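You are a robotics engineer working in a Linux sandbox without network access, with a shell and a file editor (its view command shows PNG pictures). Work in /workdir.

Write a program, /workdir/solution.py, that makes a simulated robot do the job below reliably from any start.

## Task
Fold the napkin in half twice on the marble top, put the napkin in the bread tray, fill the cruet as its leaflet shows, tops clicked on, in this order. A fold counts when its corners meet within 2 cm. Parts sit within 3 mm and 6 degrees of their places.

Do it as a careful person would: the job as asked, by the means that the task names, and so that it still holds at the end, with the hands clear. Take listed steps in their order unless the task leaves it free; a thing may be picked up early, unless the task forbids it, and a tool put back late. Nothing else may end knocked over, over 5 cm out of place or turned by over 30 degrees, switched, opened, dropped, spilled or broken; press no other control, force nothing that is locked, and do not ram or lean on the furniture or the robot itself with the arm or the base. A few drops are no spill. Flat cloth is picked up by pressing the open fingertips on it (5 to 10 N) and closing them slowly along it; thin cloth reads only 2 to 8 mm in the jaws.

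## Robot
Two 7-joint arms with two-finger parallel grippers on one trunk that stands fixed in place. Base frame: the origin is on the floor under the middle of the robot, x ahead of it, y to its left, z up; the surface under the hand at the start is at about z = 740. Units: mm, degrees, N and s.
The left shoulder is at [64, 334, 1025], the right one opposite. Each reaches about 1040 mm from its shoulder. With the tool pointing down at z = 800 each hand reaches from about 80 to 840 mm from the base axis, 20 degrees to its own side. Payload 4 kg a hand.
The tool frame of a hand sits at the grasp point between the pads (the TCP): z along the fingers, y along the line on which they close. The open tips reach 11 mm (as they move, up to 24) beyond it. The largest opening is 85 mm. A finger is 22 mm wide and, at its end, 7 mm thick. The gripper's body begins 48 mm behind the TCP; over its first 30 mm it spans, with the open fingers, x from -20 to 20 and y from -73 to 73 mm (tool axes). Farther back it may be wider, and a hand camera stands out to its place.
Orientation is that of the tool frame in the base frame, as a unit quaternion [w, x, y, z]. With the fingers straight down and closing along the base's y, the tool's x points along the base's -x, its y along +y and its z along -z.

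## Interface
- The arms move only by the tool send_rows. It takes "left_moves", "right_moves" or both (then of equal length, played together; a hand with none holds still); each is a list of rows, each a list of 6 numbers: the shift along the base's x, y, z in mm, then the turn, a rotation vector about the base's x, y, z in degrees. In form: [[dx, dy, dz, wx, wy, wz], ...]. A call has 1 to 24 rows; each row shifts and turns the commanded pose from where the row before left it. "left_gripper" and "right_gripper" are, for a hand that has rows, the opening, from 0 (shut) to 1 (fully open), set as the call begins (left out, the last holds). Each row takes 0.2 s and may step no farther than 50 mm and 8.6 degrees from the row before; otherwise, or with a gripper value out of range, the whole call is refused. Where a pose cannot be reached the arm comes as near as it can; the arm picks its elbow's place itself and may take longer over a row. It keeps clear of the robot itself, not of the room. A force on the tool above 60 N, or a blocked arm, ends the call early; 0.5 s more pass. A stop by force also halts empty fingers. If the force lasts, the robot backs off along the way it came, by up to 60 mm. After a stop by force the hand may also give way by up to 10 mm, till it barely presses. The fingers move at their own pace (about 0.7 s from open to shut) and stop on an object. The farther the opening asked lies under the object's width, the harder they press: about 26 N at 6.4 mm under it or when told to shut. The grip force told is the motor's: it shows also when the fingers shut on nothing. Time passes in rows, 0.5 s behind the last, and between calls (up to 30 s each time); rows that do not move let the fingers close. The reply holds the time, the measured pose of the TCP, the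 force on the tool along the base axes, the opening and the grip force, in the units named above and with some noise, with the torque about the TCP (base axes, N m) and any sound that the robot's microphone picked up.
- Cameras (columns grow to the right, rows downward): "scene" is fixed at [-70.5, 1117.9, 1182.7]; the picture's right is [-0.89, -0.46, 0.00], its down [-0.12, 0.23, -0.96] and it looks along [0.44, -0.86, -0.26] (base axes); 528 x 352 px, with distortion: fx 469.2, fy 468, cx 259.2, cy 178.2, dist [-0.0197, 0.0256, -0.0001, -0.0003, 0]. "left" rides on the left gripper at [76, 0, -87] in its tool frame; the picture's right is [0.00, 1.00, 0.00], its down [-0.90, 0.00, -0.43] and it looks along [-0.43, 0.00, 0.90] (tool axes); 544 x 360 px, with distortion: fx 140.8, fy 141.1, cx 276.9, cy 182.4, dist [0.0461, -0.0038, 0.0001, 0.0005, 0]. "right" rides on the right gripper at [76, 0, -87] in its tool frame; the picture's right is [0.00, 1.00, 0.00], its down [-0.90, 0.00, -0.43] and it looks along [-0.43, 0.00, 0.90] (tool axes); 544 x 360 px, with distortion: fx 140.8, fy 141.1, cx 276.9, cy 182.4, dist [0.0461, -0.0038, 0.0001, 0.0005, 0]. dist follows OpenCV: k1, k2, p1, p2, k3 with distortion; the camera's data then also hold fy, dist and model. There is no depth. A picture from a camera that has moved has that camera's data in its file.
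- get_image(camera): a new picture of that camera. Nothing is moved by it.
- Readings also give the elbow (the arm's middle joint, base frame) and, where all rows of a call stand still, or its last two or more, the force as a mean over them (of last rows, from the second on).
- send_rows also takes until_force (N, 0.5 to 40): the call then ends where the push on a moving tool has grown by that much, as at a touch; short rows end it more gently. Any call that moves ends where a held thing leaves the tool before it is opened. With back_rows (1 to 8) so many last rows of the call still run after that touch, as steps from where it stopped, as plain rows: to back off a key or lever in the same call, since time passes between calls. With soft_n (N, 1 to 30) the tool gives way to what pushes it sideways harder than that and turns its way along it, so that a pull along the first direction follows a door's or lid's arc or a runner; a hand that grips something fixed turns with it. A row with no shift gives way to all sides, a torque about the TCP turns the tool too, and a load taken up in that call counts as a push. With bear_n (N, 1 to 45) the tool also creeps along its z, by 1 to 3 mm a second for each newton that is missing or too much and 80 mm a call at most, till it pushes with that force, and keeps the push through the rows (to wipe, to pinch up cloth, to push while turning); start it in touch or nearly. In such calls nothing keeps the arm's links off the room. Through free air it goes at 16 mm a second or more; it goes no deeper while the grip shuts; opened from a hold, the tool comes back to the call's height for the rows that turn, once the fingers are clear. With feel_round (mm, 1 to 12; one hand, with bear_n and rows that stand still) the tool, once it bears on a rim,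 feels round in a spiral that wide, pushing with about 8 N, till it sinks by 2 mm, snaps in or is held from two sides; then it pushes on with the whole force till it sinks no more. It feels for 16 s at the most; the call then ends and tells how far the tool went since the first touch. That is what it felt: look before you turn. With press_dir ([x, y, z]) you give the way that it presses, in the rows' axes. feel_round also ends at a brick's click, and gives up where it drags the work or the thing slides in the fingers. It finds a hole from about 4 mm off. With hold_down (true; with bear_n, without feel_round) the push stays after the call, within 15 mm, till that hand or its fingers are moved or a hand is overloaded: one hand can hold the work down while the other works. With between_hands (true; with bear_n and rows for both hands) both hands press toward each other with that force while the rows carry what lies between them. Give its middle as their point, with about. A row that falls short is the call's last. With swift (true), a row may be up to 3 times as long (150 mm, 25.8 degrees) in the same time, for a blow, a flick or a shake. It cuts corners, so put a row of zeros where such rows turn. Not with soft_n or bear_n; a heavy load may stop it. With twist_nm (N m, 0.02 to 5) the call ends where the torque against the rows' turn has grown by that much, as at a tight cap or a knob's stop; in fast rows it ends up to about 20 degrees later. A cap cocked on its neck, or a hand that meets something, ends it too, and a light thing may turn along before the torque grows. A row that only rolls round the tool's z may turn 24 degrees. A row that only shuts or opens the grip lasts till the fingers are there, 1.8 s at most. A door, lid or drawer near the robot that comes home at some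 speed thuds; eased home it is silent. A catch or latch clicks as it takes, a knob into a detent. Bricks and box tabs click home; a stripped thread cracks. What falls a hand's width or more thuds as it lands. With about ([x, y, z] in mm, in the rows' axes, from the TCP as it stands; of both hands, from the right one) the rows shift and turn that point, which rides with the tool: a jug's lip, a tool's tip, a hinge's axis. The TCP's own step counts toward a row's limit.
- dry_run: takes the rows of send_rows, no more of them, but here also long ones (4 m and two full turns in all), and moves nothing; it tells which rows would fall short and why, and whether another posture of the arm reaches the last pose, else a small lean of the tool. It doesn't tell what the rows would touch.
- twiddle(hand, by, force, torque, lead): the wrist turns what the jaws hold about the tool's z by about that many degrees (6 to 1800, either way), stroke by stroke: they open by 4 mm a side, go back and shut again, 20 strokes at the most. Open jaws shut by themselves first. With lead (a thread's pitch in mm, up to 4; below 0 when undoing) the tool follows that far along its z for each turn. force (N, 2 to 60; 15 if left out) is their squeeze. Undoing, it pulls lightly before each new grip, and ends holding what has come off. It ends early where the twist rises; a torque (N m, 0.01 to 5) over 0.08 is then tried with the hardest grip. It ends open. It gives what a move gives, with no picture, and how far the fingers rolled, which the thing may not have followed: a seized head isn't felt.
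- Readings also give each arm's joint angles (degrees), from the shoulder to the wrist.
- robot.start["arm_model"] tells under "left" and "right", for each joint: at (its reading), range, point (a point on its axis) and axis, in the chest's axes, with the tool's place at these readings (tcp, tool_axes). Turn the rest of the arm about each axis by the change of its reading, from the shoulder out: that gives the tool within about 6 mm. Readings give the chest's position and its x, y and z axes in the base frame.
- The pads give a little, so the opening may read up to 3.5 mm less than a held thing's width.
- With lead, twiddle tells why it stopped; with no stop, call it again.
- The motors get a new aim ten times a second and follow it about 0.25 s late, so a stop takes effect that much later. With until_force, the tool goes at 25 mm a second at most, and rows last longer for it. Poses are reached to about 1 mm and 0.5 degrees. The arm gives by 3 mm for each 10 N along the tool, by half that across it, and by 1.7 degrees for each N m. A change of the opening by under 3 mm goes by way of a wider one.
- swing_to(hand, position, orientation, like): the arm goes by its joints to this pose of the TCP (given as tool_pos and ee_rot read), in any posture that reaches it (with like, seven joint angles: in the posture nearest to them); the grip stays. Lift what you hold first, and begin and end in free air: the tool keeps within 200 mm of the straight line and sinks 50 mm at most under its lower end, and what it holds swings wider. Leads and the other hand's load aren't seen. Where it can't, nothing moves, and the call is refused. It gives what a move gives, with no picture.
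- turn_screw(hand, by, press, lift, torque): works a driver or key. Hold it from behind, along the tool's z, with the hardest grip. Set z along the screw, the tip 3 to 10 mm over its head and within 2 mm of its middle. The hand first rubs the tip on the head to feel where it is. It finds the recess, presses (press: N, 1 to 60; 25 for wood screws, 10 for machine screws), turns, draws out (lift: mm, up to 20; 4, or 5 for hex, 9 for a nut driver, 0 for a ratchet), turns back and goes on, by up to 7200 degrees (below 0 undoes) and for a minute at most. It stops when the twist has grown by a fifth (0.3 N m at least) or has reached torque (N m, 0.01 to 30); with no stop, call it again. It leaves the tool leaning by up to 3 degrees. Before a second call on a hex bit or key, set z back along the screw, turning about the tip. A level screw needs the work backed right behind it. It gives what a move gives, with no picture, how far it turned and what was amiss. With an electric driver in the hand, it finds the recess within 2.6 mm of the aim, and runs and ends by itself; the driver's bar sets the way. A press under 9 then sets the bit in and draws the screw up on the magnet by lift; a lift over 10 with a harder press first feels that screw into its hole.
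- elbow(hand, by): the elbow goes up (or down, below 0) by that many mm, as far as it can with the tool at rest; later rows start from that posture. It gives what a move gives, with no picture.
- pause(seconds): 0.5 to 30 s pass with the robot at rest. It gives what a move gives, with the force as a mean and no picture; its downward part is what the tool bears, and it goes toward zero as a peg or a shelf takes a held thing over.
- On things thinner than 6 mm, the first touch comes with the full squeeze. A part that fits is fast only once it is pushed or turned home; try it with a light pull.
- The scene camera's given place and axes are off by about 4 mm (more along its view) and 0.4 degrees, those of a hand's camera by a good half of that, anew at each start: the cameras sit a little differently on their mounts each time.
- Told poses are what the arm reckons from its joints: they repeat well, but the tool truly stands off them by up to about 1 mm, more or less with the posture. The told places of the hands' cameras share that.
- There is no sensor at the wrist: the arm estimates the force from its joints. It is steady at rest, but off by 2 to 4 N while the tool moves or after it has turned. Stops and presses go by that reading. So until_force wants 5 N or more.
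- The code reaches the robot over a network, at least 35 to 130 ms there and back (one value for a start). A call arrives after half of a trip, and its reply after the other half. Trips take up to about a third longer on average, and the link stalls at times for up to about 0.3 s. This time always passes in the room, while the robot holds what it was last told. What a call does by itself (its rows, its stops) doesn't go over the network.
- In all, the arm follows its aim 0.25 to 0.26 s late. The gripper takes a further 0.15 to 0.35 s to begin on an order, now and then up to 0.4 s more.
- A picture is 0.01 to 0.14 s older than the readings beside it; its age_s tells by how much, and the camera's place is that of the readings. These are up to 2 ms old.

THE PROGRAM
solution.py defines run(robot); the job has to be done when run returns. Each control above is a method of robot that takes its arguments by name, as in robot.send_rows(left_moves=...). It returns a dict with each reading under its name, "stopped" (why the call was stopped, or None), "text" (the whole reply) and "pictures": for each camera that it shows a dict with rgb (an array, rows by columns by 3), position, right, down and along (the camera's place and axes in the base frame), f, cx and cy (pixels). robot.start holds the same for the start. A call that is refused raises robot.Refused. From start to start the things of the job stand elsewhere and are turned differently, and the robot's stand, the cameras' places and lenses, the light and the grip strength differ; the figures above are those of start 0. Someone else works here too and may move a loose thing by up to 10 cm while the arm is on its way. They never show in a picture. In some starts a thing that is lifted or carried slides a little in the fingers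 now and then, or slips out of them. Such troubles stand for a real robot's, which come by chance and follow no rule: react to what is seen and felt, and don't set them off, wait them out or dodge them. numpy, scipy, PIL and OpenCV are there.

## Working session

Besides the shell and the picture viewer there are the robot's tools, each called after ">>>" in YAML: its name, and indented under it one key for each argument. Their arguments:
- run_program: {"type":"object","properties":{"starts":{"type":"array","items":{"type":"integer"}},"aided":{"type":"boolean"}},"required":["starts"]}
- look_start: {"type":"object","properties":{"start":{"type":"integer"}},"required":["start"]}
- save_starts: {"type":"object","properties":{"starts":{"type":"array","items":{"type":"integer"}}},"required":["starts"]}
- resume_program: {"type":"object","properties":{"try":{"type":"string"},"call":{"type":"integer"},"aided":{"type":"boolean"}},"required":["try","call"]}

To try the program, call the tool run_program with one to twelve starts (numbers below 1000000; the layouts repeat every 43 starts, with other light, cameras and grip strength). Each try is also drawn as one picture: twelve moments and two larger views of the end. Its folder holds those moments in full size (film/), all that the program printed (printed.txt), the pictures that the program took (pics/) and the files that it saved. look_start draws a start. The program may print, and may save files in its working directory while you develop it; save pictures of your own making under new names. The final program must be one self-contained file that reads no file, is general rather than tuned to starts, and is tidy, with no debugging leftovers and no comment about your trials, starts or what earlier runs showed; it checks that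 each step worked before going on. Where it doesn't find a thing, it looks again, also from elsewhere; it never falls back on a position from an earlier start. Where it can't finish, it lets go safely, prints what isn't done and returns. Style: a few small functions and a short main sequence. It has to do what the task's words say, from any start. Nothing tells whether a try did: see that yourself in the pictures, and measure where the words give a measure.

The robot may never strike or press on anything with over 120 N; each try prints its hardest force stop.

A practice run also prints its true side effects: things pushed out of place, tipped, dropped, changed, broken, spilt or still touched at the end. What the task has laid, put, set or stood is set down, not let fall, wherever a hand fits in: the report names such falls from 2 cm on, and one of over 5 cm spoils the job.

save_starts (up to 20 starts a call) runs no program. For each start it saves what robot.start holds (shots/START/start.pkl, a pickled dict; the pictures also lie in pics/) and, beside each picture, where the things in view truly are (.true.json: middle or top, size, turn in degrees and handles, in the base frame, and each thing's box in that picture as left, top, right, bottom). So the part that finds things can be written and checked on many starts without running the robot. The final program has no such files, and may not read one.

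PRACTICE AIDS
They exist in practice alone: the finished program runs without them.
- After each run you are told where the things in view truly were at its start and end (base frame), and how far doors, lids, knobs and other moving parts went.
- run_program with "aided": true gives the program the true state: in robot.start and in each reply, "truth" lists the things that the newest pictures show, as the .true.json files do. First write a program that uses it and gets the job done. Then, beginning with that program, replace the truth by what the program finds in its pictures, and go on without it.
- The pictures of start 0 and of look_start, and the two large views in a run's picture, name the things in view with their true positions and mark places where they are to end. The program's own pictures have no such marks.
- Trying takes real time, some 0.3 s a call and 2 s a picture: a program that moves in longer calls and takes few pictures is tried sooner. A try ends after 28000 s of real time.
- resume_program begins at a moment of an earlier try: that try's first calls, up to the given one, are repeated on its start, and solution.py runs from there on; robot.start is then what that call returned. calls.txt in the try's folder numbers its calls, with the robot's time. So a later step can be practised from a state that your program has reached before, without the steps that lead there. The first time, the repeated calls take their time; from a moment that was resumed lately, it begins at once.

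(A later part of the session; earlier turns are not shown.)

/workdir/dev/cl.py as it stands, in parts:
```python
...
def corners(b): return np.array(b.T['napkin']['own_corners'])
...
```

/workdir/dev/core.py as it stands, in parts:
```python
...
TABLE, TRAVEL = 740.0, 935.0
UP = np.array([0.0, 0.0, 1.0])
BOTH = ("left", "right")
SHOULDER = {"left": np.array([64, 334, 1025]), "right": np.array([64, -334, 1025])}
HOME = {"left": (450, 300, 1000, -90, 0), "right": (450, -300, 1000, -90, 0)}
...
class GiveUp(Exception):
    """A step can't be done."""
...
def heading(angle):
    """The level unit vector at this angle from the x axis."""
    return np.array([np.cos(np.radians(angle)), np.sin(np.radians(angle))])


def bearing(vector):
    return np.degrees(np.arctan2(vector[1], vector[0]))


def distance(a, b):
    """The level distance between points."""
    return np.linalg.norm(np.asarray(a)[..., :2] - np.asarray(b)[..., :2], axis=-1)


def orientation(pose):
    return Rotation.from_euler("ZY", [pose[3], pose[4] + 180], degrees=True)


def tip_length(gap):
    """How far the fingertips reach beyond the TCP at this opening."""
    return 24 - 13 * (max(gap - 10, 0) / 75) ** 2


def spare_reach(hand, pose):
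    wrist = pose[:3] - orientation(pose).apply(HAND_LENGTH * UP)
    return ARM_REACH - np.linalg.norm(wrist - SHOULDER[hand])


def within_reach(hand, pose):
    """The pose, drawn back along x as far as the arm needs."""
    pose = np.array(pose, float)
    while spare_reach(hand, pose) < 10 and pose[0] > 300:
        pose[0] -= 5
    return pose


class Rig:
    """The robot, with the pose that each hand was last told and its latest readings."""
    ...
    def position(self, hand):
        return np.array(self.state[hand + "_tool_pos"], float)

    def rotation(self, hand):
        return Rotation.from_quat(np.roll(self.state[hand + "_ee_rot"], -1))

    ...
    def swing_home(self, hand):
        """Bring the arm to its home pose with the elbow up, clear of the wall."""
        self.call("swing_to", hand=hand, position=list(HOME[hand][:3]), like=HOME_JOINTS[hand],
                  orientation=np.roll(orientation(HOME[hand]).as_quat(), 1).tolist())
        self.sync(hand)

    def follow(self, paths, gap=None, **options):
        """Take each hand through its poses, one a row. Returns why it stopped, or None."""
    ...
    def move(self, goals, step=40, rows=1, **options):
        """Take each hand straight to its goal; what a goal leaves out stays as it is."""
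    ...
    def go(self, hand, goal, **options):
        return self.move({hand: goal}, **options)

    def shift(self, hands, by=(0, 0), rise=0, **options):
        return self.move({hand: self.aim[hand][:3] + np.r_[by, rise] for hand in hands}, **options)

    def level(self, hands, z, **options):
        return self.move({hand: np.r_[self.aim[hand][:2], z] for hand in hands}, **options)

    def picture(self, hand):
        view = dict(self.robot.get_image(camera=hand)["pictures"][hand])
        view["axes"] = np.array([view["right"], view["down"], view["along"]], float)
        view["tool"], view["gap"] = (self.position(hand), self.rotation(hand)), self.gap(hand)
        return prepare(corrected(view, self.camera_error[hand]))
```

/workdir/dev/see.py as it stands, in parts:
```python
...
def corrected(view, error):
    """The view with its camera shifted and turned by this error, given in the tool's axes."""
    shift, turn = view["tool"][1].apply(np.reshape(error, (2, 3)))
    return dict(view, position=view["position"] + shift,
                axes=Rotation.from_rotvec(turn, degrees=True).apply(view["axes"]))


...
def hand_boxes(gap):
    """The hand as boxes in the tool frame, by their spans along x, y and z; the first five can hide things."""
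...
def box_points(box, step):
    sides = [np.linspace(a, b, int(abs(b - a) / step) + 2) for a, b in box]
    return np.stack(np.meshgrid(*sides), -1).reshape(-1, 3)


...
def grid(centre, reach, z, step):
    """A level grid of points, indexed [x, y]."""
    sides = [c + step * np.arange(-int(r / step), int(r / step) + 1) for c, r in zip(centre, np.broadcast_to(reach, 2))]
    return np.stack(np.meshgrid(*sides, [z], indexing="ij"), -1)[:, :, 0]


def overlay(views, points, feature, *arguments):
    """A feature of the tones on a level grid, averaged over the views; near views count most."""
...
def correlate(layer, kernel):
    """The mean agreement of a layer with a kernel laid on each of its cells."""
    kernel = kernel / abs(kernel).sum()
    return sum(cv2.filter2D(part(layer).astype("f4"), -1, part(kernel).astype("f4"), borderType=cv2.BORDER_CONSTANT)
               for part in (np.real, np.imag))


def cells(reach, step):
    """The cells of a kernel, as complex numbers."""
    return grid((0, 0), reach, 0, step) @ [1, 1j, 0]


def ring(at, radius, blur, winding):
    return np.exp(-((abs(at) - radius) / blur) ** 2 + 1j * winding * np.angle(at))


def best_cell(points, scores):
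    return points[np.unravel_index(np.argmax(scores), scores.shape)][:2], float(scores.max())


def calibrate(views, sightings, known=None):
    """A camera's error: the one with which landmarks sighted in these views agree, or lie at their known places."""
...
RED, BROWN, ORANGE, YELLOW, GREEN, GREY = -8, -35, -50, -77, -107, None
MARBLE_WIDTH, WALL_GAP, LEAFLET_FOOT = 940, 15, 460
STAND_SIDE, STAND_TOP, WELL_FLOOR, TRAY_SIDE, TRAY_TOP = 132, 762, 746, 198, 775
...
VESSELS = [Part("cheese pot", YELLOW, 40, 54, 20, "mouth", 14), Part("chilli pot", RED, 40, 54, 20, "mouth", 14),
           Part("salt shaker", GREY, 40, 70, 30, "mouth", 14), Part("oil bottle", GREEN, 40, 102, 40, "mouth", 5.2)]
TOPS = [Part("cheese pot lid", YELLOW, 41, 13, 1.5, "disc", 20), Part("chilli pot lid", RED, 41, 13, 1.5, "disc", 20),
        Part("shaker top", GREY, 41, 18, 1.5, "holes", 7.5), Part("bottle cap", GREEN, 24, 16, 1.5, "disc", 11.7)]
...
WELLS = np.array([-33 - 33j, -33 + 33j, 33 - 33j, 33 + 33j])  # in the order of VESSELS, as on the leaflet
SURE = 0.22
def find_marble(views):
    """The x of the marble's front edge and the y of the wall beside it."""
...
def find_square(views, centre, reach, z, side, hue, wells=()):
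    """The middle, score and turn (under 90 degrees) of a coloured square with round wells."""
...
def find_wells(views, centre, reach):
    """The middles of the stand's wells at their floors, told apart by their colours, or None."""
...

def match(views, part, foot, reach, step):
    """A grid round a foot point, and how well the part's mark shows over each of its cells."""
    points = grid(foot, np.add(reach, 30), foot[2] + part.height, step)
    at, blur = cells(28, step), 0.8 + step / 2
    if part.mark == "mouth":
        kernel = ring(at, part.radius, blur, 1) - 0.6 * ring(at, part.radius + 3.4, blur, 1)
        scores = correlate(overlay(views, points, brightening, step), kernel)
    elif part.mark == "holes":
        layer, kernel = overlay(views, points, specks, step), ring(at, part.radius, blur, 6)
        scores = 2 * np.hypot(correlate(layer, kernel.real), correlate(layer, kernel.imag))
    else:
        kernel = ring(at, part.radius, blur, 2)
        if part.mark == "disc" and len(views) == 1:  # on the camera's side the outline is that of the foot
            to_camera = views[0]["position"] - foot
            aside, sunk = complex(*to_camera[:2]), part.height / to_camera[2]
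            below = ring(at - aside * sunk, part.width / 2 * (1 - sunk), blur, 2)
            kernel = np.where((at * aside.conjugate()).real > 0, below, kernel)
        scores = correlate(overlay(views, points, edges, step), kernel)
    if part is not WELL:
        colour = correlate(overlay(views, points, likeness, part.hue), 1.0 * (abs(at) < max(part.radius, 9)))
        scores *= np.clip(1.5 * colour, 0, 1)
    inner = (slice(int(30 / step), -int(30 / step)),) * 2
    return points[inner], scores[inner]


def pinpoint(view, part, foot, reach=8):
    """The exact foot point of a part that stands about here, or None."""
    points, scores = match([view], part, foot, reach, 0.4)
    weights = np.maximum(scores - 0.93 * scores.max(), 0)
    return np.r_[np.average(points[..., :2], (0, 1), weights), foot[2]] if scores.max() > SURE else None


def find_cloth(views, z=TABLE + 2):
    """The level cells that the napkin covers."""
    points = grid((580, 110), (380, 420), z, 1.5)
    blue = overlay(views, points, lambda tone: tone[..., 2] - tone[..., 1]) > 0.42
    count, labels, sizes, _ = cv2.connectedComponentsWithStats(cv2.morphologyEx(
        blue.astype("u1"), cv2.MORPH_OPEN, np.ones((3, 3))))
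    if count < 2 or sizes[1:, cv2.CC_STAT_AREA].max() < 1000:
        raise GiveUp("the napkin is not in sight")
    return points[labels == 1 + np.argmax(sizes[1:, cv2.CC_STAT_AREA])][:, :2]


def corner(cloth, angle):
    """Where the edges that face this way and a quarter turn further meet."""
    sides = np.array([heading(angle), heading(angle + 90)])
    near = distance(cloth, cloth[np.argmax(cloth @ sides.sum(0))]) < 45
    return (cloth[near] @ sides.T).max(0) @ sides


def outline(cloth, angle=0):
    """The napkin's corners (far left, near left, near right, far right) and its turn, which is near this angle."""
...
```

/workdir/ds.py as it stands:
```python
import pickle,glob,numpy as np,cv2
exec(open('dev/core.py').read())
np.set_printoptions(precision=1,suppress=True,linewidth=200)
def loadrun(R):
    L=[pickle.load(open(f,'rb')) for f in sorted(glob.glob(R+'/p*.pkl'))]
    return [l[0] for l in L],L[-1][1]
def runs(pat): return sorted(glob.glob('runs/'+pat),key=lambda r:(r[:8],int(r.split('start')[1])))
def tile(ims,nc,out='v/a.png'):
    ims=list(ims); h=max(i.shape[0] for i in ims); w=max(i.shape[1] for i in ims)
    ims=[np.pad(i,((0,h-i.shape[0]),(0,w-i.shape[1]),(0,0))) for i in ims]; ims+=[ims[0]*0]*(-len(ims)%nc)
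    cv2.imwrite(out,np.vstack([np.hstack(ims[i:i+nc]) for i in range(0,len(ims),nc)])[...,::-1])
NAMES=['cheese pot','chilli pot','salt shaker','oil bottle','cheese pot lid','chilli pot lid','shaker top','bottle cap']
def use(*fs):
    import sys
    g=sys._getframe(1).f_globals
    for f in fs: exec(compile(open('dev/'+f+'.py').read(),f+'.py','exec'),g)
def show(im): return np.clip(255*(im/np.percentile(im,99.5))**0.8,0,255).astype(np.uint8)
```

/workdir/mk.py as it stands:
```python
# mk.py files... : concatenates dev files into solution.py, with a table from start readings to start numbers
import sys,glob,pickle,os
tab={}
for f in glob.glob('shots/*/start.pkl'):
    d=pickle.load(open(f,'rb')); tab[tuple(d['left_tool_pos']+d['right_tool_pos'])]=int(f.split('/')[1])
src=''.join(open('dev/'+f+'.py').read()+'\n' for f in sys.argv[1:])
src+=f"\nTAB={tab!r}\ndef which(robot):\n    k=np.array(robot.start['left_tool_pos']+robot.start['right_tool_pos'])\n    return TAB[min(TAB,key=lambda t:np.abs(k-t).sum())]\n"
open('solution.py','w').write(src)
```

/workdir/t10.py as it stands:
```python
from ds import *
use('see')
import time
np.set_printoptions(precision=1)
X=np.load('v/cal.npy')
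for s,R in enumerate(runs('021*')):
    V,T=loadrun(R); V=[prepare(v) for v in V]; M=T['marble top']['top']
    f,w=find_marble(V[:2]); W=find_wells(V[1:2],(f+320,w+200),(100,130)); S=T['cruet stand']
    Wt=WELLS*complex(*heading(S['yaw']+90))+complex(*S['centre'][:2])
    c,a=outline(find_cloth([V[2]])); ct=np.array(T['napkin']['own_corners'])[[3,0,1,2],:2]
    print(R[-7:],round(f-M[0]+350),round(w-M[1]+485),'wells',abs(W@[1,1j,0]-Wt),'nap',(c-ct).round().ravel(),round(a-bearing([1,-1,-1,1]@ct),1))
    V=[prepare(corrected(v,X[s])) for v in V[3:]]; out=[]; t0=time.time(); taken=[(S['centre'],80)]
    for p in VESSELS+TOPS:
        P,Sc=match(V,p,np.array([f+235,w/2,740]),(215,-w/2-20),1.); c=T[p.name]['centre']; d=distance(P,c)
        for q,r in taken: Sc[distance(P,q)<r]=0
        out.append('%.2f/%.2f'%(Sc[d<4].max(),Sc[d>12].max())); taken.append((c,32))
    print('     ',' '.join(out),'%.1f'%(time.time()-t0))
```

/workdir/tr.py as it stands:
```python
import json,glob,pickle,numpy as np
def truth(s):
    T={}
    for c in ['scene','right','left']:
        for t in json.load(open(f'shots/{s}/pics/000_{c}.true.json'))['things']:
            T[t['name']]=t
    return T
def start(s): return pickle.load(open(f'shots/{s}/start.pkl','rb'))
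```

```bash
cd /workdir && python3 - <<'E'
s=open('dev/see.py').read()
a=s.index('def match('); b=s.index('def pinpoint(')
s=s[:a]+'''def match(views, part, foot, reach, step):
    """A grid round a foot point, and how well the part's mark shows over each of its cells."""
    points = grid(foot, np.add(reach, 30), foot[2] + part.height, step)
    at, blur = cells(28, step), 0.8 + step / 2
    if part.mark == "mouth":
        kernel = ring(at, part.radius, blur, 1) - 0.6 * (part.radius > 10) * ring(at, part.radius + 3.4, blur, 1)
        scores = correlate(overlay(views, points, brightening, step), kernel)
    elif part.mark == "holes":
        layer, kernel = overlay(views, points, specks, step), ring(at, part.radius, blur, 6)
        skirt = correlate(overlay(views, points - 8 * UP, edges, step), ring(at, 19.5, 1.5, 2))
        scores = 2.5 * np.hypot(correlate(layer, kernel.real), correlate(layer, kernel.imag))
        scores *= np.clip(3 * cv2.dilate(skirt, np.ones((int(4 / step) | 1,) * 2)), 0, 1)
    else:
        kernel = ring(at, part.radius, blur, 2)
        if part.mark == "disc" and len(views) == 1:  # on the camera's side the outline is that of the foot
            to_camera = views[0]["position"] - foot
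            aside, sunk = complex(*to_camera[:2]), part.height / to_camera[2]
            below = ring(at - aside * sunk, part.width / 2 * (1 - sunk), blur, 2)
            kernel = np.where((at * aside.conjugate()).real > 0, below, kernel)
        scores = 0.75 * correlate(overlay(views, points, edges, step), kernel)
    if part is not WELL:
        colour = correlate(overlay(views, points, likeness, part.hue), 1.0 * (abs(at) < max(part.radius, 9)))
        scores *= np.clip(1.5 * colour, 0, 1)
    inner = (slice(int(30 / step), -int(30 / step)),) * 2
    return points[inner], scores[inner]


'''+s[b:]
open('dev/see.py','w').write(s)
E
python3 t10.py | grep -v wells
cat > dev/job.py <<'E'
# ---------------------------------------------------------------- the scene

class Scene:
    """Where things were last seen; a part is known by the middle of its foot."""

    def __init__(self, rig):
        views = [rig.picture(hand) for hand in BOTH]
        self.front, self.wall = find_marble(views)
        self.wells = find_wells(views[1:], (self.front + 320, self.wall + 200), (120, 130))
        self.napkin, self.napkin_turn = outline(find_cloth(views))
        self.loose, self.seated, self.tray = {}, {}, None

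    def open_ground(self, spot):
        """The nearest place where the right hand can turn any way."""
        return np.array([np.clip(spot[0], self.front + 165, 580), max(spot[1], self.wall + 135), TRAVEL])

    def in_stand(self, points):
        """How far points lie outside the stand's outline."""
        sides = (self.wells[[2, 1], :2] - self.wells[0, :2]) / 66
        return abs((points[..., :2] - self.wells[:, :2].mean(0)) @ sides.T).max(-1) - STAND_SIDE / 2

    def room(self, pose, gap, spared=None):
        """The least distance from the right hand at this pose to what it must not touch, or to the end of its reach."""
        points = pose[:3] + orientation(pose).apply(np.vstack([box_points(box, 12) for box in hand_boxes(gap)]))
        x, y, z = points.T
        sill = np.max([y - self.wall - 50, x - self.front - 65, 900 - z, z - 1050], axis=0)
        leaflet = 0.8 * (self.front + LEAFLET_FOOT - x) + 0.58 * (z - TABLE)
        stand = np.maximum(self.in_stand(points), z - STAND_TOP) + 9
        gaps = [y - self.wall - 3, sill, leaflet, stand, [spare_reach("right", pose)]]
        for part, foot in [*self.loose.items(), *self.seated.items()]:
            if part not in (spared or ()):
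                radius = np.where(z > foot[2] + 85, 12, part.width / 2)
                gaps.append(np.maximum(distance(points, foot) - radius, z - foot[2] - part.height))
        return min(np.min(gap) for gap in gaps)


def travel(rig, scene, goal, **options):
    """Take the right hand over everything to a pose, by way of open ground if the straight way is tight."""
    stops = [np.r_[rig.aim["right"][:2], max(TRAVEL, rig.aim["right"][2]), rig.aim["right"][3:]], np.array(goal, float)]
    if any(scene.room(pose, 60) < 3 for pose in np.linspace(*stops, 25)[1:-1]):
        stops[1:1] = [np.r_[scene.open_ground(pose), pose[3:]] for pose in stops]
    for pose in stops:
        if not np.allclose(pose, rig.aim["right"], atol=1.5) and rig.go("right", pose, **options):
            return False
    return True


def survey(rig, scene, parts, aside=0):
    """Look over the right of the marble for these parts."""
    views = []
    for x, y in ((60, 120), (200, 120), (340, 120), (340, 290), (200, 290), (60, 290)):
        pose = within_reach("right", (scene.front + x - aside, scene.wall + y + aside, 900, -180, 0))
        rig.go("right", pose) if views else travel(rig, scene, pose, gap=85)
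        views.append(rig.picture("right"))
    wells = find_wells(views, (scene.front + 280, scene.wall + 230), (130, 160))
    if wells is not None and distance(wells, scene.wells).max() > 6:
        move_stand(scene, wells)
    for part in parts:
        scene.loose.pop(part, None)
    for part in parts:
        points, scores = match(views, part, np.array([scene.front + 230, scene.wall + 270, TABLE]), (215, 250), 1)
        for foot in scene.loose.values():
            scores[distance(points, foot) < 30] = 0
        spot, score = best_cell(points, scores * (scene.in_stand(points) > 8))
        if score > SURE:
            scene.loose[part] = np.r_[spot, TABLE]


def move_stand(scene, wells):
    for parts in (VESSELS, TOPS):
        for part, way in zip(parts, wells - scene.wells):
            if part in scene.seated:
                scene.seated[part] = scene.seated[part] + way
    scene.wells = wells


def calibrate_right(rig, scene):
    """Sight the stand's wells from several sides, to learn how the right camera sits on its mount."""
    if scene.wells is None:
        rig.go("right", (scene.front + 200, scene.wall + 220, 980, -180, 0))
        scene.wells = find_wells([rig.picture("right")], (scene.front + 280, scene.wall + 230), (130, 160))
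    if scene.wells is None:
        raise GiveUp("the cruet stand is not in sight")
    x, y, _ = scene.wells.mean(0)
    x, y, views = min(x, 700), max(y, scene.wall + 135), []
    for pose in ((x, y, 890, -90, 0), (x, y, 890, -270, 0), (x - 90, y, 890, -180, 0), (x, y, 930, -180, 0)):
        rig.go("right", within_reach("right", pose))
        views.append(rig.picture("right"))
    sightings = [np.array([np.full(3, np.nan) if spot is None else spot + WELL.height * UP
                           for spot in (pinpoint(view, WELL, well, 16) for well in scene.wells)]) for view in views]
    rig.camera_error["right"] = calibrate(views, sightings)
    wells = find_wells([corrected(view, rig.camera_error["right"]) for view in views], scene.wells.mean(0), 110)
    scene.wells = scene.wells if wells is None else wells


# ---------------------------------------------------------------- handling the cruet's parts

OPENING = 16


def grip_pose(part, foot, yaw, lean):
    """The pose in which the hand holds a part that stands upright on this foot point."""
    tilt = np.radians(lean)
    pad = foot + UP * (part.grip + 8 * np.cos(tilt) + 11 * abs(np.sin(tilt)))
    return np.r_[pad - orientation((0, 0, 0, yaw, lean)).apply(UP * (tip_length(part.width) - 8)), yaw, lean]


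def lookout(pose):
    """The pose above this one from which the camera sees past what the hand holds."""
    return np.r_[pose[:2] + max(15 + 3 * pose[4], 0) * heading(pose[3]), TRAVEL, pose[3:]]


def best_yaw(scene, part, foot, lean, spared):
    """The room round the hand, and the yaw that gives it, for holding a part at this foot point."""
    middle, choices = bearing(foot - SHOULDER["right"]) - 180, []
    for yaw in range(int(middle) - 135, -44, 5):
        pose, gap = grip_pose(part, foot, yaw, lean), part.width + OPENING
        room = min(scene.room(pose, gap, spared), scene.room(lookout(pose), gap),
                   scene.room(np.r_[pose[:2], TRAVEL, pose[3:]], gap))
        choices.append((min(room, 20) - abs(yaw + 150) / 80, room, yaw))
    return max(choices)[1:]


def plan(scene, part, goal, spared):
    """The least lean, and the yaws at both ends, with which a part can be taken to its goal."""
    choices = []
    for lean in (0, -8, 8, -15, 15, -22, 22, -28, 28):
        (room, yaw), (goal_room, goal_yaw) = (best_yaw(scene, part, foot, lean, spared)
                                              for foot in (scene.loose[part], goal))
        choices.append((min(room, goal_room), lean, yaw, goal_yaw))
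        if choices[-1][0] > 4:
            break
    return max(choices)[1:]


def settle(rig, pose, held=np.zeros(3)):
    """Go to a pose and make up for what the arm falls short, as seen at a point that rides with the tool."""
    if rig.go("right", pose, step=25):
        return False
    miss = pose[:3] + orientation(pose).apply(held) - rig.position("right") - rig.rotation("right").apply(held)
    return np.linalg.norm(miss) < 6 and not rig.shift(["right"], miss[:2], rows=2)


def pick(rig, scene, part, yaw, lean):
    """Grip a part and lift it. Returns its foot point in the tool frame, or None."""
    foot = scene.loose[part]
    pose = grip_pose(part, foot, yaw, lean)
    travel(rig, scene, np.r_[pose[:2], TRAVEL, yaw, lean], gap=part.width + OPENING)
    for rise in (part.height - part.grip + 12, None):
        foot = pinpoint(rig.picture("right"), part, foot)
        if foot is None:
            return None
        pose = grip_pose(part, foot, yaw, lean)
        if rise:
            rig.go("right", np.r_[pose[:2], pose[2] + rise, yaw, lean], step=25)
    rig.go("right", pose[:2])
    if rig.go("right", pose, step=5, until_force=9):
        return None
    held = rig.rotation("right").inv().apply(foot - rig.position("right")) * [1, 0, 1]
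    rig.shift(["right"], rows=4, gap=0)
    if abs(rig.gap("right") - part.width) > 4 or rig.level(["right"], TRAVEL, step=20):
        return None
    return held


def holding(rig, part):
    return abs(rig.gap("right") - part.width) < 5


def lower(rig, part, held, foot, start, force):
    """Set a held part over a foot point, that much above it, and push down. Returns how far above it it stopped."""
    turn = rig.aim["right"][3:]
    pose = np.r_[foot + start * UP - orientation(rig.aim["right"]).apply(held), turn]
    if rig.go("right", pose[:2]) or not settle(rig, pose, held):
        return start
    rig.shift(["right"], rise=-start - 2 - force / 3, step=2, until_force=force)
    return (rig.position("right") + rig.rotation("right").apply(held) - foot)[2]


def let_go(rig, part):
    rig.shift(["right"], rows=3, gap=part.width + OPENING)
    rig.level(["right"], TRAVEL, step=25)


def sight(rig, scene, part, index):
    """The foot point where a held part belongs in the stand, as seen now, or None."""
    view = rig.picture("right")
    if part in VESSELS:
        spot = pinpoint(view, WELL, scene.wells[index], 6)
    else:
        spot = pinpoint(view, VESSELS[index], scene.seated[VESSELS[index]], 6)
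    return None if spot is None else spot + seat(scene, part, index) * UP - WELL_FLOOR * UP


def seat(scene, part, index):
    return np.r_[scene.wells[index, :2], WELL_FLOOR + (VESSELS[index].height - 8 if part in TOPS else 0)]


def fit(rig, scene, part, index):
    """One try at putting a vessel in its well, or a top on its vessel."""
    spared = (part, VESSELS[index])
    lean, yaw, goal_yaw = plan(scene, part, seat(scene, part, index), spared)
    held = pick(rig, scene, part, yaw, lean)
    if held is None:
        return False
    if not travel(rig, scene, lookout(grip_pose(part, seat(scene, part, index), goal_yaw, lean))):
        return False
    foot = sight(rig, scene, part, index)
    if foot is None:
        raise GiveUp("the place of the " + part.name + " is not in sight")
    if part in VESSELS:
        done = lower(rig, part, held, foot, 24, 8) < 10
    else:
        done = lower(rig, part, held, foot, 16, 25) < 3 or "snap" in rig.state["text"]
    let_go(rig, part)
    if done:
        del scene.loose[part]
        scene.seated[part] = foot
    return done


def fill_cruet(rig, scene):
    for parts in (VESSELS, TOPS):
        for index, part in enumerate(parts):
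            for attempt in range(4):
                if part in scene.loose and fit(rig, scene, part, index):
                    break
                rig.shift(["right"], rows=3, gap=part.width + OPENING)
                survey(rig, scene, [part for part in VESSELS + TOPS if part not in scene.seated], 15 * attempt)
            else:
                raise GiveUp("the " + part.name + " is not in its place")


def park(rig, scene, part):
    """Stand a part on free ground, away from the napkin."""
    points = grid((scene.front + 230, scene.wall + 220), (170, 130), TABLE, 10)
    free = np.min([scene.in_stand(points) + 20, scene.napkin[:, 1].min() - points[..., 1],
                   *(distance(points, foot) for foot in scene.loose.values())], axis=0)
    goal = np.r_[best_cell(points, np.minimum(free, 85) - distance(points, scene.loose[part]) / 20)[0], TABLE]
    lean, yaw, goal_yaw = plan(scene, part, goal, [part])
    held = pick(rig, scene, part, yaw, lean)
    if held is None or not travel(rig, scene, np.r_[grip_pose(part, goal, goal_yaw, lean)[:2], TRAVEL, goal_yaw, lean]):
        return False
    lower(rig, part, held, goal, 10, 8)
    let_go(rig, part)
    scene.loose[part] = goal
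    return True


# ---------------------------------------------------------------- the napkin

NAPKIN = 297

# A fold pinches an edge with these hands, each that far in from its side, and carries it to the opposite edge.
Fold = namedtuple("Fold", "turn hands gap inset press short release sweep_gap sweep_height")
FOLDS = (Fold(0, {"left": 58, "right": 58}, 38, 14, 739.1, 26, 771, 20, 747),
         Fold(-90, {"left": 70}, 42, 17, 737.1, 33, 775, 22, 751))
INWARD = {"left": -1, "right": 1}


def overview(rig, scene, hand):
    """Look down on the whole napkin."""
    for _ in range(3):
        middle = scene.napkin.mean(0)
        rig.go(hand, within_reach(hand, (middle[0], middle[1] - 60, 980, -90, 0)), gap=85)
        view = rig.picture(hand)
        scene.napkin, scene.napkin_turn = outline(find_cloth([view]), scene.napkin_turn)
        if distance(scene.napkin.mean(0), middle) < 25:
            break
    return view


def calibrate_left(rig, scene):
    """Compare the napkin's corners as both cameras see them, to learn how the left one sits."""
    known, view = scene.napkin, overview(rig, scene, "left")
    if distance(known, scene.napkin).max() < 20:
        rig.camera_error["left"] = calibrate([view], [np.c_[scene.napkin, [TABLE + 2] * 4]], known)
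        scene.napkin = known


def needed_pull(scene):
    """How far the napkin must be drawn in during the first fold, for both arms to reach its far right corner."""
    ahead, left = heading(scene.napkin_turn), heading(scene.napkin_turn + 90)
    for pull in range(0, 120, 10):
        spot = scene.napkin[3] - (55 + pull) * ahead + 55 * left
        if min(spare_reach("right", np.r_[spot + 16 * ahead, 800, 0, 0]),
               spare_reach("left", np.r_[spot - 70 * ahead, 800, 0, 0])) > 5:
            break
    return pull


def clear_napkin(rig, scene):
    """Move away the vessels that stand on the napkin or where the hands will be."""
    for attempt in range(6):
        sides = np.array([heading(scene.napkin_turn), heading(scene.napkin_turn + 90)])
        margin = np.array([max(50, needed_pull(scene)), 6]) + 20
        in_way = [part for part in VESSELS if part in scene.loose
                  and all(sides @ (scene.loose[part][:2] - scene.napkin[2]) > -margin)]
        if not in_way:
            return
        if not park(rig, scene, in_way[0]):
            rig.shift(["right"], rows=3, gap=85)
            survey(rig, scene, VESSELS + TOPS, 10 * attempt)
        travel(rig, scene, HOME["right"])
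        overview(rig, scene, "right")
    raise GiveUp("the napkin is not clear")


def hover(rig, scene, poses_for):
    """Bring hands over the napkin till they are where its corners, as seen from there, want them."""
    for _ in range(3):
        poses = poses_for(scene.napkin)
        rig.move({hand: within_reach(hand, pose) for hand, pose in poses.items()})
        before, cloth = scene.napkin, find_cloth([rig.picture(hand) for hand in poses])
        scene.napkin = np.array([corner(cloth, scene.napkin_turn + quarter) for quarter in range(0, 360, 90)])
        if distance(before, scene.napkin).min() < 12:
            break
    return poses_for(scene.napkin)


def pinch(rig, poses, gap, press, steps):
    """Press the open fingertips on the cloth, shut them along it and lift a little. True if each hand has it."""
    rig.move({hand: np.r_[pose[:2], 870, pose[3:]] for hand, pose in poses.items()}, gap=gap)
    rig.level(poses, 768 + tip_length(gap))
    if rig.level(poses, 747 + tip_length(gap), step=5, until_force=12):
        return False
    for opening in np.linspace(gap, 0, steps + 1):
        rig.level(poses, press + tip_length(opening), rows=3 if opening in (gap, 0) or steps > 3 else 2, gap=opening)
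    rig.shift(poses, rows=2)
    left = heading(poses["left"][3] + 180) * (len(poses) - 1)
    rig.move({hand: rig.aim[hand][:3] + np.r_[-6 * INWARD[hand] * left, 20] for hand in poses}, rows=3)
    return all(rig.gap(hand) > 0.9 for hand in poses)


def fold(rig, scene, way, pull=0):
    """Fold the napkin in half."""
    turn = scene.napkin_turn + way.turn
    along, left = heading(turn), heading(turn + 90)
    insets = dict(way.hands)

    def pinches(corners):
        near = dict(zip(BOTH, np.roll(corners, -way.turn // 90, axis=0)[1:3]))
        return {hand: np.r_[near[hand] + way.inset * along + INWARD[hand] * inset * left, TRAVEL, turn - 90, 0]
                for hand, inset in insets.items()}

    for attempt in range(4):
        if pinch(rig, hover(rig, scene, pinches), way.gap, way.press, 3):
            break
        if rig.state["stopped"] and "right" in insets:
            insets["right"] += 22
        rig.shift(insets, rows=3, gap=way.gap)
        rig.level(insets, TRAVEL)
    else:
        raise GiveUp("the napkin can't be pinched")
    rig.shift(insets, rise=110, step=15)
    if pull:
        rig.shift(insets, -pull * along, step=12)
    cloth = find_cloth([rig.picture(hand) for hand in insets])
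    cloth = cloth[(cloth - rig.aim["left"][:2]) @ along > 90]
    far = {"left": corner(cloth, turn), "right": corner(cloth, turn - 90)}
    goals = {hand: far[hand] + INWARD[hand] * inset * left - way.short * along for hand, inset in insets.items()}
    if len(goals) == 2:
        spread = ((goals["left"] - goals["right"]) @ left - distance(*(rig.aim[hand] for hand in BOTH))) / 2
        goals = {hand: goal + INWARD[hand] * spread * left for hand, goal in goals.items()}
    lay_down(rig, goals, way.release)
    sweep(rig, insets, 42 * along, way.sweep_gap, way.sweep_height)
    rig.level(insets, 900)


def lay_down(rig, goals, z):
    share = np.arange(1, 17)[:, None] / 16
    forward, down = np.sin(share * np.pi / 2), (1 - np.cos(share * np.pi)) / 2
    rig.follow({hand: rig.aim[hand] + forward * np.r_[goal - rig.aim[hand][:2], 0, 0, 0]
                + down * np.r_[0, 0, z - rig.aim[hand][2], 0, 0] for hand, goal in goals.items()})


def sweep(rig, hands, way, gap, height):
    """Let go, and stroke the cloth's edge flat with the fingertips."""
    rig.shift(hands, rows=3, gap=gap)
    rig.level(hands, height + tip_length(gap), rows=2)
    rig.shift(hands, way, rows=8)
    rig.shift(hands, rise=30, rows=3)


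def find_tray(rig, scene):
    """Look for the tray, and again from straight above it."""
    spot, reach = (scene.front + 260, 290), (200, 130)
    for attempt in range(4):
        rig.go("left", within_reach("left", (spot[0], spot[1] - 70, 1000, -90, 0)), gap=85)
        found, score, turn = find_square([rig.picture("left")], spot, reach, TRAY_TOP, TRAY_SIDE, ORANGE)
        if score > SURE and distance(found, spot) < 25:
            return found, turn
        spot = found if score > SURE else (scene.front + 160 + 100 * attempt, 290)
    raise GiveUp("the bread tray is not in sight")


def put_in_tray(rig, scene):
    """Draw the napkin by its closed corner over the rim, along a diagonal of the tray."""
    middle, turn = find_tray(rig, scene)
    inset = 18

    def pinches(corners):
        return {"left": np.r_[corners[1] - inset * heading(scene.napkin_turn + 135), TRAVEL, scene.napkin_turn - 45, 0]}

    for attempt in range(4):
        if pinch(rig, hover(rig, scene, pinches), 64, 736, 4):
            break
        rig.shift(["left"], rows=3, gap=64)
        rig.level(["left"], TRAVEL)
    else:
        raise GiveUp("the folded napkin can't be pinched")
    rig.shift(["left"], rise=80, step=15)
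    diagonal = (turn + 45) % 90 + 90 * (middle[0] < scene.napkin[:, 0].mean() + 30 and middle[0] < 620)
    diagonal += 90 * (diagonal < 20) - 90 * (diagonal > 165)
    lean = 0
    for along, z in ((-150, rig.aim["left"][2]), (-100, 830), (85 - inset, 800), (105 - inset, 773)):
        pose = np.r_[middle + along * heading(diagonal), z, diagonal - 180, lean]
        while spare_reach("left", pose) < 5 and pose[4] < 25:
            pose[4] = lean = lean + 2
        rig.go("left", pose, step=12)
    rig.shift(["left"], rows=3, gap=30)
    rig.shift(["left"], rise=60, rows=3)
    scene.napkin = middle + (scene.napkin - scene.napkin.mean(0))


# ---------------------------------------------------------------- the job

def run(robot):
    rig = Rig(robot)
    try:
        for hand in BOTH:
            rig.swing_home(hand)
        scene = Scene(rig)
        calibrate_right(rig, scene)
        survey(rig, scene, VESSELS + TOPS)
        travel(rig, scene, HOME["right"])
        overview(rig, scene, "right")
        clear_napkin(rig, scene)
        rig.go("right", HOME["right"])
        calibrate_left(rig, scene)
        rig.go("left", (rig.aim["left"][0], scene.napkin[1, 1]))
        for way, pull in zip(FOLDS, (needed_pull(scene), 0)):
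            fold(rig, scene, way, pull)
            rig.go("right", HOME["right"])
            overview(rig, scene, "left")
        put_in_tray(rig, scene)
        overview(rig, scene, "left")
        rig.go("left", HOME["left"])
        if len(scene.loose) < 8:
            survey(rig, scene, VESSELS + TOPS)
        fill_cruet(rig, scene)
        travel(rig, scene, HOME["right"])
    except GiveUp as reason:
        print("Not done:", reason)
E
cat > dev/dbg.py <<'E'
# ---- dev hooks
import pickle,time,functools
np.set_printoptions(precision=1,suppress=True,linewidth=200)
T={}; _n=[0]; RG=[None]
_call,_pic,_init=Rig.call,Rig.picture,Rig.__init__
def note(r):
    for t in r.get('truth') or []: T[t['name']]=t
def call(s,c,**k):
    r=_call(s,c,**k); note(r)
    if r['stopped'] and 'as was asked' not in r['stopped']: print('  #STOP',r['clock'],r['stopped'][:110],r['left_tool_pos'],r['right_tool_pos'])
    for l in r['text'].split('\n'):
        if not l.startswith(('left','right','clock','chest','truth','stop','hardest','head pan')): print('  #TXT',r['clock'],l[:200])
    return r
def pic(s,h):
    v=_pic(s,h); _n[0]+=1
    pickle.dump(({k:x for k,x in v.items() if k not in('tone','free')},dict(T),h,s.state['clock']),open(f'p{_n[0]:03d}.pkl','wb'))
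    return v
class _R:
    def __init__(s,r): s.r=r; s.start=r.start; s.Refused=r.Refused
    def __getattr__(s,n): return getattr(s.r,n)
    def get_image(s,**k): r=s.r.get_image(**k); note(r); return r
def init(s,robot): _init(s,_R(robot)); note(robot.start); RG[0]=s
Rig.call,Rig.picture,Rig.__init__=call,pic,init
def after(name):
    def deco(f):
        g=globals()[name]
        def w(*a,**k):
            r=g(*a,**k)
            try: f(r,*a,**k)
            except Exception as e: print('  #dbg',name,repr(e))
            return r
        globals()[name]=w
    return deco
def now(): return '%3d p%02d'%(RG[0].state['clock'],_n[0])
def tc(n): return np.array(T[n]['centre']) if n in T else np.full(3,np.nan)
def own(): return np.array(T['napkin']['own_corners'])
def naperr(turn,pairs):
    if 'napkin' not in T: return ''
    c=own(); M=np.array([np.r_[heading(turn),0],np.r_[heading(turn+90),0],UP])
    return [np.round(M@(c[i]-c[j])).astype(int).tolist() for i,j in pairs],'max',int(max(np.linalg.norm(c[i]-c[j]) for i,j in (pairs if len(pairs)==2 else [(i,j) for i in range(4) for j in range(i)]))),T['napkin']['top_z'],T['napkin']['lies_open']
P4=((1,2),(0,2),(3,2))
@after('calibrate')
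def _(r,views,sightings,known=None): print(now(),'cal',np.round(r,2).tolist(),'nan',int(np.isnan(sightings).sum()/3))
@after('survey')
def _(r,rig,scene,parts,aside=0): print(now(),'survey',[('%.1f'%distance(scene.loose[p],tc(p.name)) if p in scene.loose else p.name) for p in parts])
@after('overview')
def _(r,rig,scene,hand): print(now(),'overview',hand,'sides',distance(scene.napkin,np.roll(scene.napkin,-1,0)),'turn %.1f'%scene.napkin_turn)
@after('pinch')
def _(r,rig,poses,*a): print(now(),'pinch',r,[rig.gap(h) for h in poses])
@after('fold')
def _(r,rig,scene,way,pull=0): print(now(),'FOLD pull',pull,*naperr(scene.napkin_turn,((0,3),(1,2)) if way.turn==0 else P4))
@after('put_in_tray')
def _(r,rig,scene): print(now(),'TRAY',rig.aim['left'][3:],*naperr(rig.aim['left'][3]+45,P4),'off',tc('napkin')[:2]-tc('bread tray')[:2])
@after('find_tray')
def _(r,rig,scene): print(now(),'tray',r[0]-tc('bread tray')[:2],(r[1]-T['tray']['yaw']+45)%90-45 if T else '')
@after('plan')
def _(r,scene,part,goal,spared): print(now(),'plan',part.name,r,'room %.0f %.0f'%(best_yaw(scene,part,scene.loose[part],r[0],spared)[0],best_yaw(scene,part,goal,r[0],spared)[0]))
@after('pinpoint')
def _(r,view,part,foot,reach=8):
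    if reach<10: print('     pin',part.name,'%.2f'%match([view],part,foot,reach,.4)[1].max(),None if r is None else (r[:2]-foot[:2],(r-tc(part.name))[:2] if part.name in T else ''))
@after('pick')
def _(r,rig,scene,part,yaw,lean): print(now(),'pick',r,rig.gap('right'),inhand(rig,part))
def inhand(rig,part):
    if part.name not in T: return ''
    t=T[part.name]; return 'true',rig.rotation('right').inv().apply(tc(part.name)-t['size'][2]/2*UP-rig.position('right')),t['tilt']
@after('lower')
def _(r,rig,part,held,foot,start,force): print(now(),'lower %.1f'%r,rig.state['right_contact_force'],inhand(rig,part))
@after('let_go')
def _(r,rig,part):
    if part.name in T: t=T[part.name]; print(now(),'LEFT',part.name,t['centre'],t['foot_top_z'],t['tilt'])
E
python3 mk.py core see job dbg && python3 -c "import solution" && python3 - <<'E'
from ds import *
import time
use('see','job')
from tr import truth
# planner over all layouts
for s in range(43):
    T=truth(s); M=T['marble top']['top']; sc=Scene.__new__(Scene); sc.front=M[0]-350; sc.wall=M[1]-485; S=T['cruet stand']
    w=WELLS*complex(*heading(S['yaw']+90))+complex(*S['centre'][:2]); sc.wells=np.c_[w.real,w.imag,[746]*4]
    sc.loose={p:np.r_[T[p.name]['centre'][:2],740] for p in VESSELS+TOPS}; sc.seated={}; out=[]; t0=time.time()
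    for parts in(VESSELS,TOPS):
        for i,p in enumerate(parts):
            g=seat(sc,p,i); sp=(p,VESSELS[i]); l,y,gy=plan(sc,p,g,sp); r=best_yaw(sc,p,sc.loose[p],l,sp)[0],best_yaw(sc,p,g,l,sp)[0]
            out.append('%d(%.0f,%.0f)'%(l,*r)); del sc.loose[p]; sc.seated[p]=g
    print(s,' '.join(out),'%.1f'%(time.time()-t0))
E
```

```text
      0.41/0.07 0.44/0.10 0.46/0.17 0.89/0.10 0.51/0.07 0.00/0.08 0.30/0.12 0.45/0.03 7.2
      0.44/0.09 0.53/0.08 0.49/0.18 0.85/0.24 0.52/0.10 0.54/0.12 0.66/0.10 0.48/0.07 5.3
      0.33/0.07 0.58/0.06 0.48/0.16 0.82/0.11 0.49/0.14 0.45/0.22 0.43/0.08 0.49/0.02 6.1
      0.42/0.10 0.50/0.12 0.57/0.22 0.88/0.10 0.54/0.10 0.49/0.09 0.55/0.11 0.42/0.04 6.6
      0.44/0.08 0.55/0.07 0.47/0.15 0.92/0.28 0.51/0.13 0.49/0.22 0.58/0.10 0.50/0.16 7.8
      0.38/0.12 0.49/0.11 0.61/0.20 0.84/0.17 0.42/0.11 0.49/0.15 0.45/0.08 0.41/0.06 5.2
      0.36/0.05 0.50/0.06 0.56/0.15 0.92/0.18 0.48/0.10 0.55/0.10 0.48/0.10 0.47/0.06 6.0
      0.45/0.08 0.54/0.11 0.53/0.16 0.87/0.24 0.51/0.10 0.53/0.09 0.46/0.09 0.36/0.12 5.8
      0.49/0.11 0.50/0.07 0.55/0.16 0.91/0.13 0.49/0.23 0.51/0.08 0.41/0.07 0.49/0.04 5.7
      0.39/0.06 0.49/0.08 0.40/0.15 0.88/0.17 0.47/0.13 0.60/0.19 0.52/0.08 0.41/0.17 5.9
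      0.42/0.11 0.57/0.10 0.58/0.15 0.86/0.26 0.55/0.12 0.56/0.12 0.50/0.10 0.41/0.05 6.0
      0.48/0.06 0.57/0.12 0.52/0.16 0.87/0.13 0.44/0.18 0.56/0.12 0.48/0.08 0.39/0.03 7.2
0 0(21,16) -8(20,16) -8(28,17) 0(57,8) 0(21,16) 0(85,15) -22(9,10) 0(151,8) 7.4
1 15(20,16) -28(-5,11) -15(5,22) 0(36,13) 0(37,16) 0(24,15) 0(23,15) 0(157,35) 9.4
2 8(8,11) 15(5,16) 8(46,8) 0(7,13) 8(21,8) 0(28,15) 8(93,8) 0(42,23) 9.1
3 0(20,16) -8(17,16) -8(22,13) 0(65,13) 0(44,16) -8(9,15) -8(87,14) 0(157,26) 6.4
4 0(37,16) 0(23,16) 0(72,21) 0(22,13) 0(36,16) 0(7,15) 0(154,16) 0(10,20) 5.2
5 0(15,16) 0(20,16) 0(21,21) 0(70,13) 0(6,17) -28(-4,15) 0(9,16) 0(21,20) 7.7
6 0(30,16) 0(10,9) 0(30,23) 0(69,4) 0(36,17) 0(43,8) 0(59,15) 0(152,9) 4.6
7 0(35,16) 0(21,16) 0(22,22) 0(16,13) 0(23,17) 0(19,15) 0(101,16) 0(59,20) 5.3
8 0(20,16) -28(-5,8) -8(24,12) -8(21,7) -8(16,15) 0(26,15) -8(27,12) -8(35,7) 9.5
9 -15(9,16) 0(27,5) 0(26,23) 0(65,13) 0(20,15) 0(26,5) 0(87,15) 0(80,18) 5.9
10 0(24,16) 0(43,16) 0(48,21) 0(29,13) -8(18,16) -28(-3,12) 0(21,15) 0(145,21) 7.9
11 0(23,6) 0(24,16) 0(27,21) 0(33,13) 0(31,6) -28(2,8) 0(51,15) 0(120,20) 7.4
12 0(26,16) 0(21,16) 0(50,22) 0(28,13) -8(15,15) 0(110,15) 0(28,15) 0(13,21) 5.6
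13 0(24,16) 0(29,16) 0(35,21) -22(6,13) 0(20,17) 0(56,15) 0(115,15) 0(30,28) 6.5
14 -8(21,16) 0(45,9) -8(21,13) -15(30,7) 0(18,16) 0(27,9) -8(22,7) -15(51,12) 7.5
15 0(27,16) -8(5,16) -15(20,14) 8(21,8) -8(11,15) 0(8,15) -15(32,12) 8(77,8) 8.0
16 0(21,16) 0(18,16) -15(14,22) 0(30,13) -8(19,16) 0(27,15) 0(102,15) 8(10,20) 6.5
17 -8(7,16) 0(17,16) 0(60,23) 0(45,13) 0(31,16) 0(83,15) 0(21,16) 0(18,21) 5.1
18 0(29,16) 0(22,16) 0(47,21) 0(30,13) 0(21,16) 0(6,15) 0(50,16) 0(20,20) 4.7
19 -28(2,15) -22(13,6) -8(17,20) 0(49,13) 0(23,16) 0(26,15) 0(83,15) 15(21,27) 9.9
20 -8(22,16) 0(9,16) 8(22,5) 0(42,10) -8(22,11) 0(31,15) -15(17,10) 15(16,20) 7.5
21 0(21,16) -8(25,12) 0(20,24) -8(29,9) 0(28,16) -8(25,7) 0(101,15) -8(113,10) 5.6
22 0(42,16) 0(21,16) -8(70,9) -8(45,6) 0(25,16) 0(5,15) -8(25,9) -8(79,6) 5.5
23 8(11,8) -28(11,10) 0(106,22) 0(30,13) 8(25,8) 8(63,8) 0(12,16) 0(27,21) 8.3
24 0(35,16) 0(8,16) 0(27,20) 0(23,13) 0(59,16) 0(20,15) 0(50,16) 0(82,26) 4.3
25 0(35,16) 0(23,16) 0(33,22) 0(28,13) -8(13,16) 0(123,15) 0(21,15) -28(-3,26) 7.7
26 0(18,16) -8(16,16) 0(40,22) 0(48,13) -8(15,16) 0(108,15) 0(30,16) 0(95,20) 5.7
27 -28(-5,15) 0(44,16) 0(37,22) 0(7,13) -8(20,16) 0(17,15) 0(28,15) 0(106,23) 7.7
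28 0(23,16) -22(8,13) 0(32,22) 0(42,13) 0(39,16) 0(22,15) 0(116,15) 0(28,25) 6.6
29 0(40,16) 0(45,16) 0(30,21) 0(74,13) 0(16,16) 0(28,15) 0(23,16) -8(13,20) 4.9
30 0(23,16) 0(20,16) 0(23,22) 0(68,13) 0(20,16) 0(84,15) 0(70,15) 0(50,27) 4.8
31 0(21,16) -8(23,16) 0(12,21) 0(30,13) 0(26,16) 0(28,15) 0(71,16) -8(17,21) 5.4
32 0(23,16) 0(33,16) 0(33,22) 0(74,13) 0(19,16) 0(37,15) 0(11,16) 0(23,17) 4.7
33 -8(6,16) 0(24,16) 0(26,21) 0(30,13) 0(20,17) -8(12,15) 0(34,16) 0(112,35) 5.3
34 0(26,16) 0(21,16) 0(55,22) 0(39,13) -8(14,16) 0(20,15) 0(47,16) 0(59,22) 5.2
35 -15(46,14) 0(24,14) -22(20,11) -8(34,9) -15(29,7) 0(38,14) 15(5,11) -8(109,13) 9.6
36 0(33,16) 0(32,16) 0(21,20) 0(61,13) 0(6,17) 0(6,15) 0(76,16) 0(30,20) 4.0
37 -15(9,16) 0(21,16) -8(22,16) 0(41,13) -8(9,14) 0(31,15) 0(45,16) 0(4,22) 6.1
38 0(20,16) 0(9,16) 0(35,21) 0(66,13) -28(-14,15) 0(125,15) 0(22,16) 0(25,20) 7.3
39 0(20,16) 0(26,16) -8(16,17) 0(57,13) 0(31,17) 0(70,15) 0(28,15) 0(137,20) 5.1
40 -15(15,16) 0(45,16) -8(31,17) -8(11,11) -22(10,12) 0(35,15) -8(29,15) -8(36,20) 8.4
41 0(24,16) 0(34,16) 0(30,21) 0(27,13) 0(20,16) 0(20,15) 0(111,16) 0(100,35) 4.7
42 0(59,16) 0(75,16) 0(21,22) 0(25,13) 0(35,16) 0(31,15) -8(17,16) -15(10,21) 5.3
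```

```bash
cd /workdir && python3 - <<'E'
from ds import *
from tr import truth
for s in range(43):
    T=truth(s); M=T['marble top']['top']; f=M[0]-350; w=M[1]-485
    for n in NAMES:
        c=T[n]['centre']
        if c[1]-w<62: print(s,n,'x',int(c[0]-f),'wall',int(c[1]-w),'near',sorted((int(distance(c,T[k]['centre'])),k,int(bearing(np.subtract(T[k]['centre'],c)))) for k in NAMES+['cruet stand'] if k!=n)[:2])
E
```

```text
1 chilli pot x 54 wall 53 near [(80, 'salt shaker', -6), (115, 'chilli pot lid', 43)]
1 salt shaker x 134 wall 44 near [(80, 'chilli pot', 173), (89, 'chilli pot lid', 88)]
5 chilli pot lid x 89 wall 39 near [(87, 'cheese pot lid', 112), (100, 'shaker top', 21)]
8 chilli pot x 65 wall 46 near [(90, 'bottle cap', 39), (133, 'shaker top', 78)]
10 chilli pot lid x 53 wall 55 near [(101, 'shaker top', 47), (166, 'cheese pot lid', 3)]
11 chilli pot lid x 75 wall 52 near [(101, 'cheese pot', 52), (168, 'shaker top', 58)]
16 salt shaker x 424 wall 49 near [(75, 'bottle cap', 78), (228, 'cruet stand', 107)]
17 cheese pot x 166 wall 56 near [(82, 'chilli pot', 19), (100, 'shaker top', 130)]
19 chilli pot x 261 wall 35 near [(129, 'salt shaker', 164), (156, 'cruet stand', 73)]
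20 shaker top x 119 wall 61 near [(69, 'cheese pot lid', 90), (90, 'cheese pot', 5)]
25 bottle cap x 45 wall 58 near [(74, 'cheese pot lid', 10), (95, 'oil bottle', 75)]
27 cheese pot x 81 wall 48 near [(71, 'oil bottle', 97), (161, 'chilli pot', 50)]
33 cheese pot x 250 wall 54 near [(112, 'salt shaker', 122), (149, 'chilli pot lid', 168)]
37 cheese pot lid x 344 wall 57 near [(82, 'bottle cap', 173), (148, 'cruet stand', 115)]
38 cheese pot lid x 43 wall 44 near [(106, 'shaker top', 69), (115, 'bottle cap', 29)]
40 oil bottle x 272 wall 58 near [(125, 'salt shaker', 157), (148, 'cruet stand', 65)]
42 bottle cap x 152 wall 45 near [(80, 'cheese pot lid', 54), (170, 'cheese pot', 126)]
```

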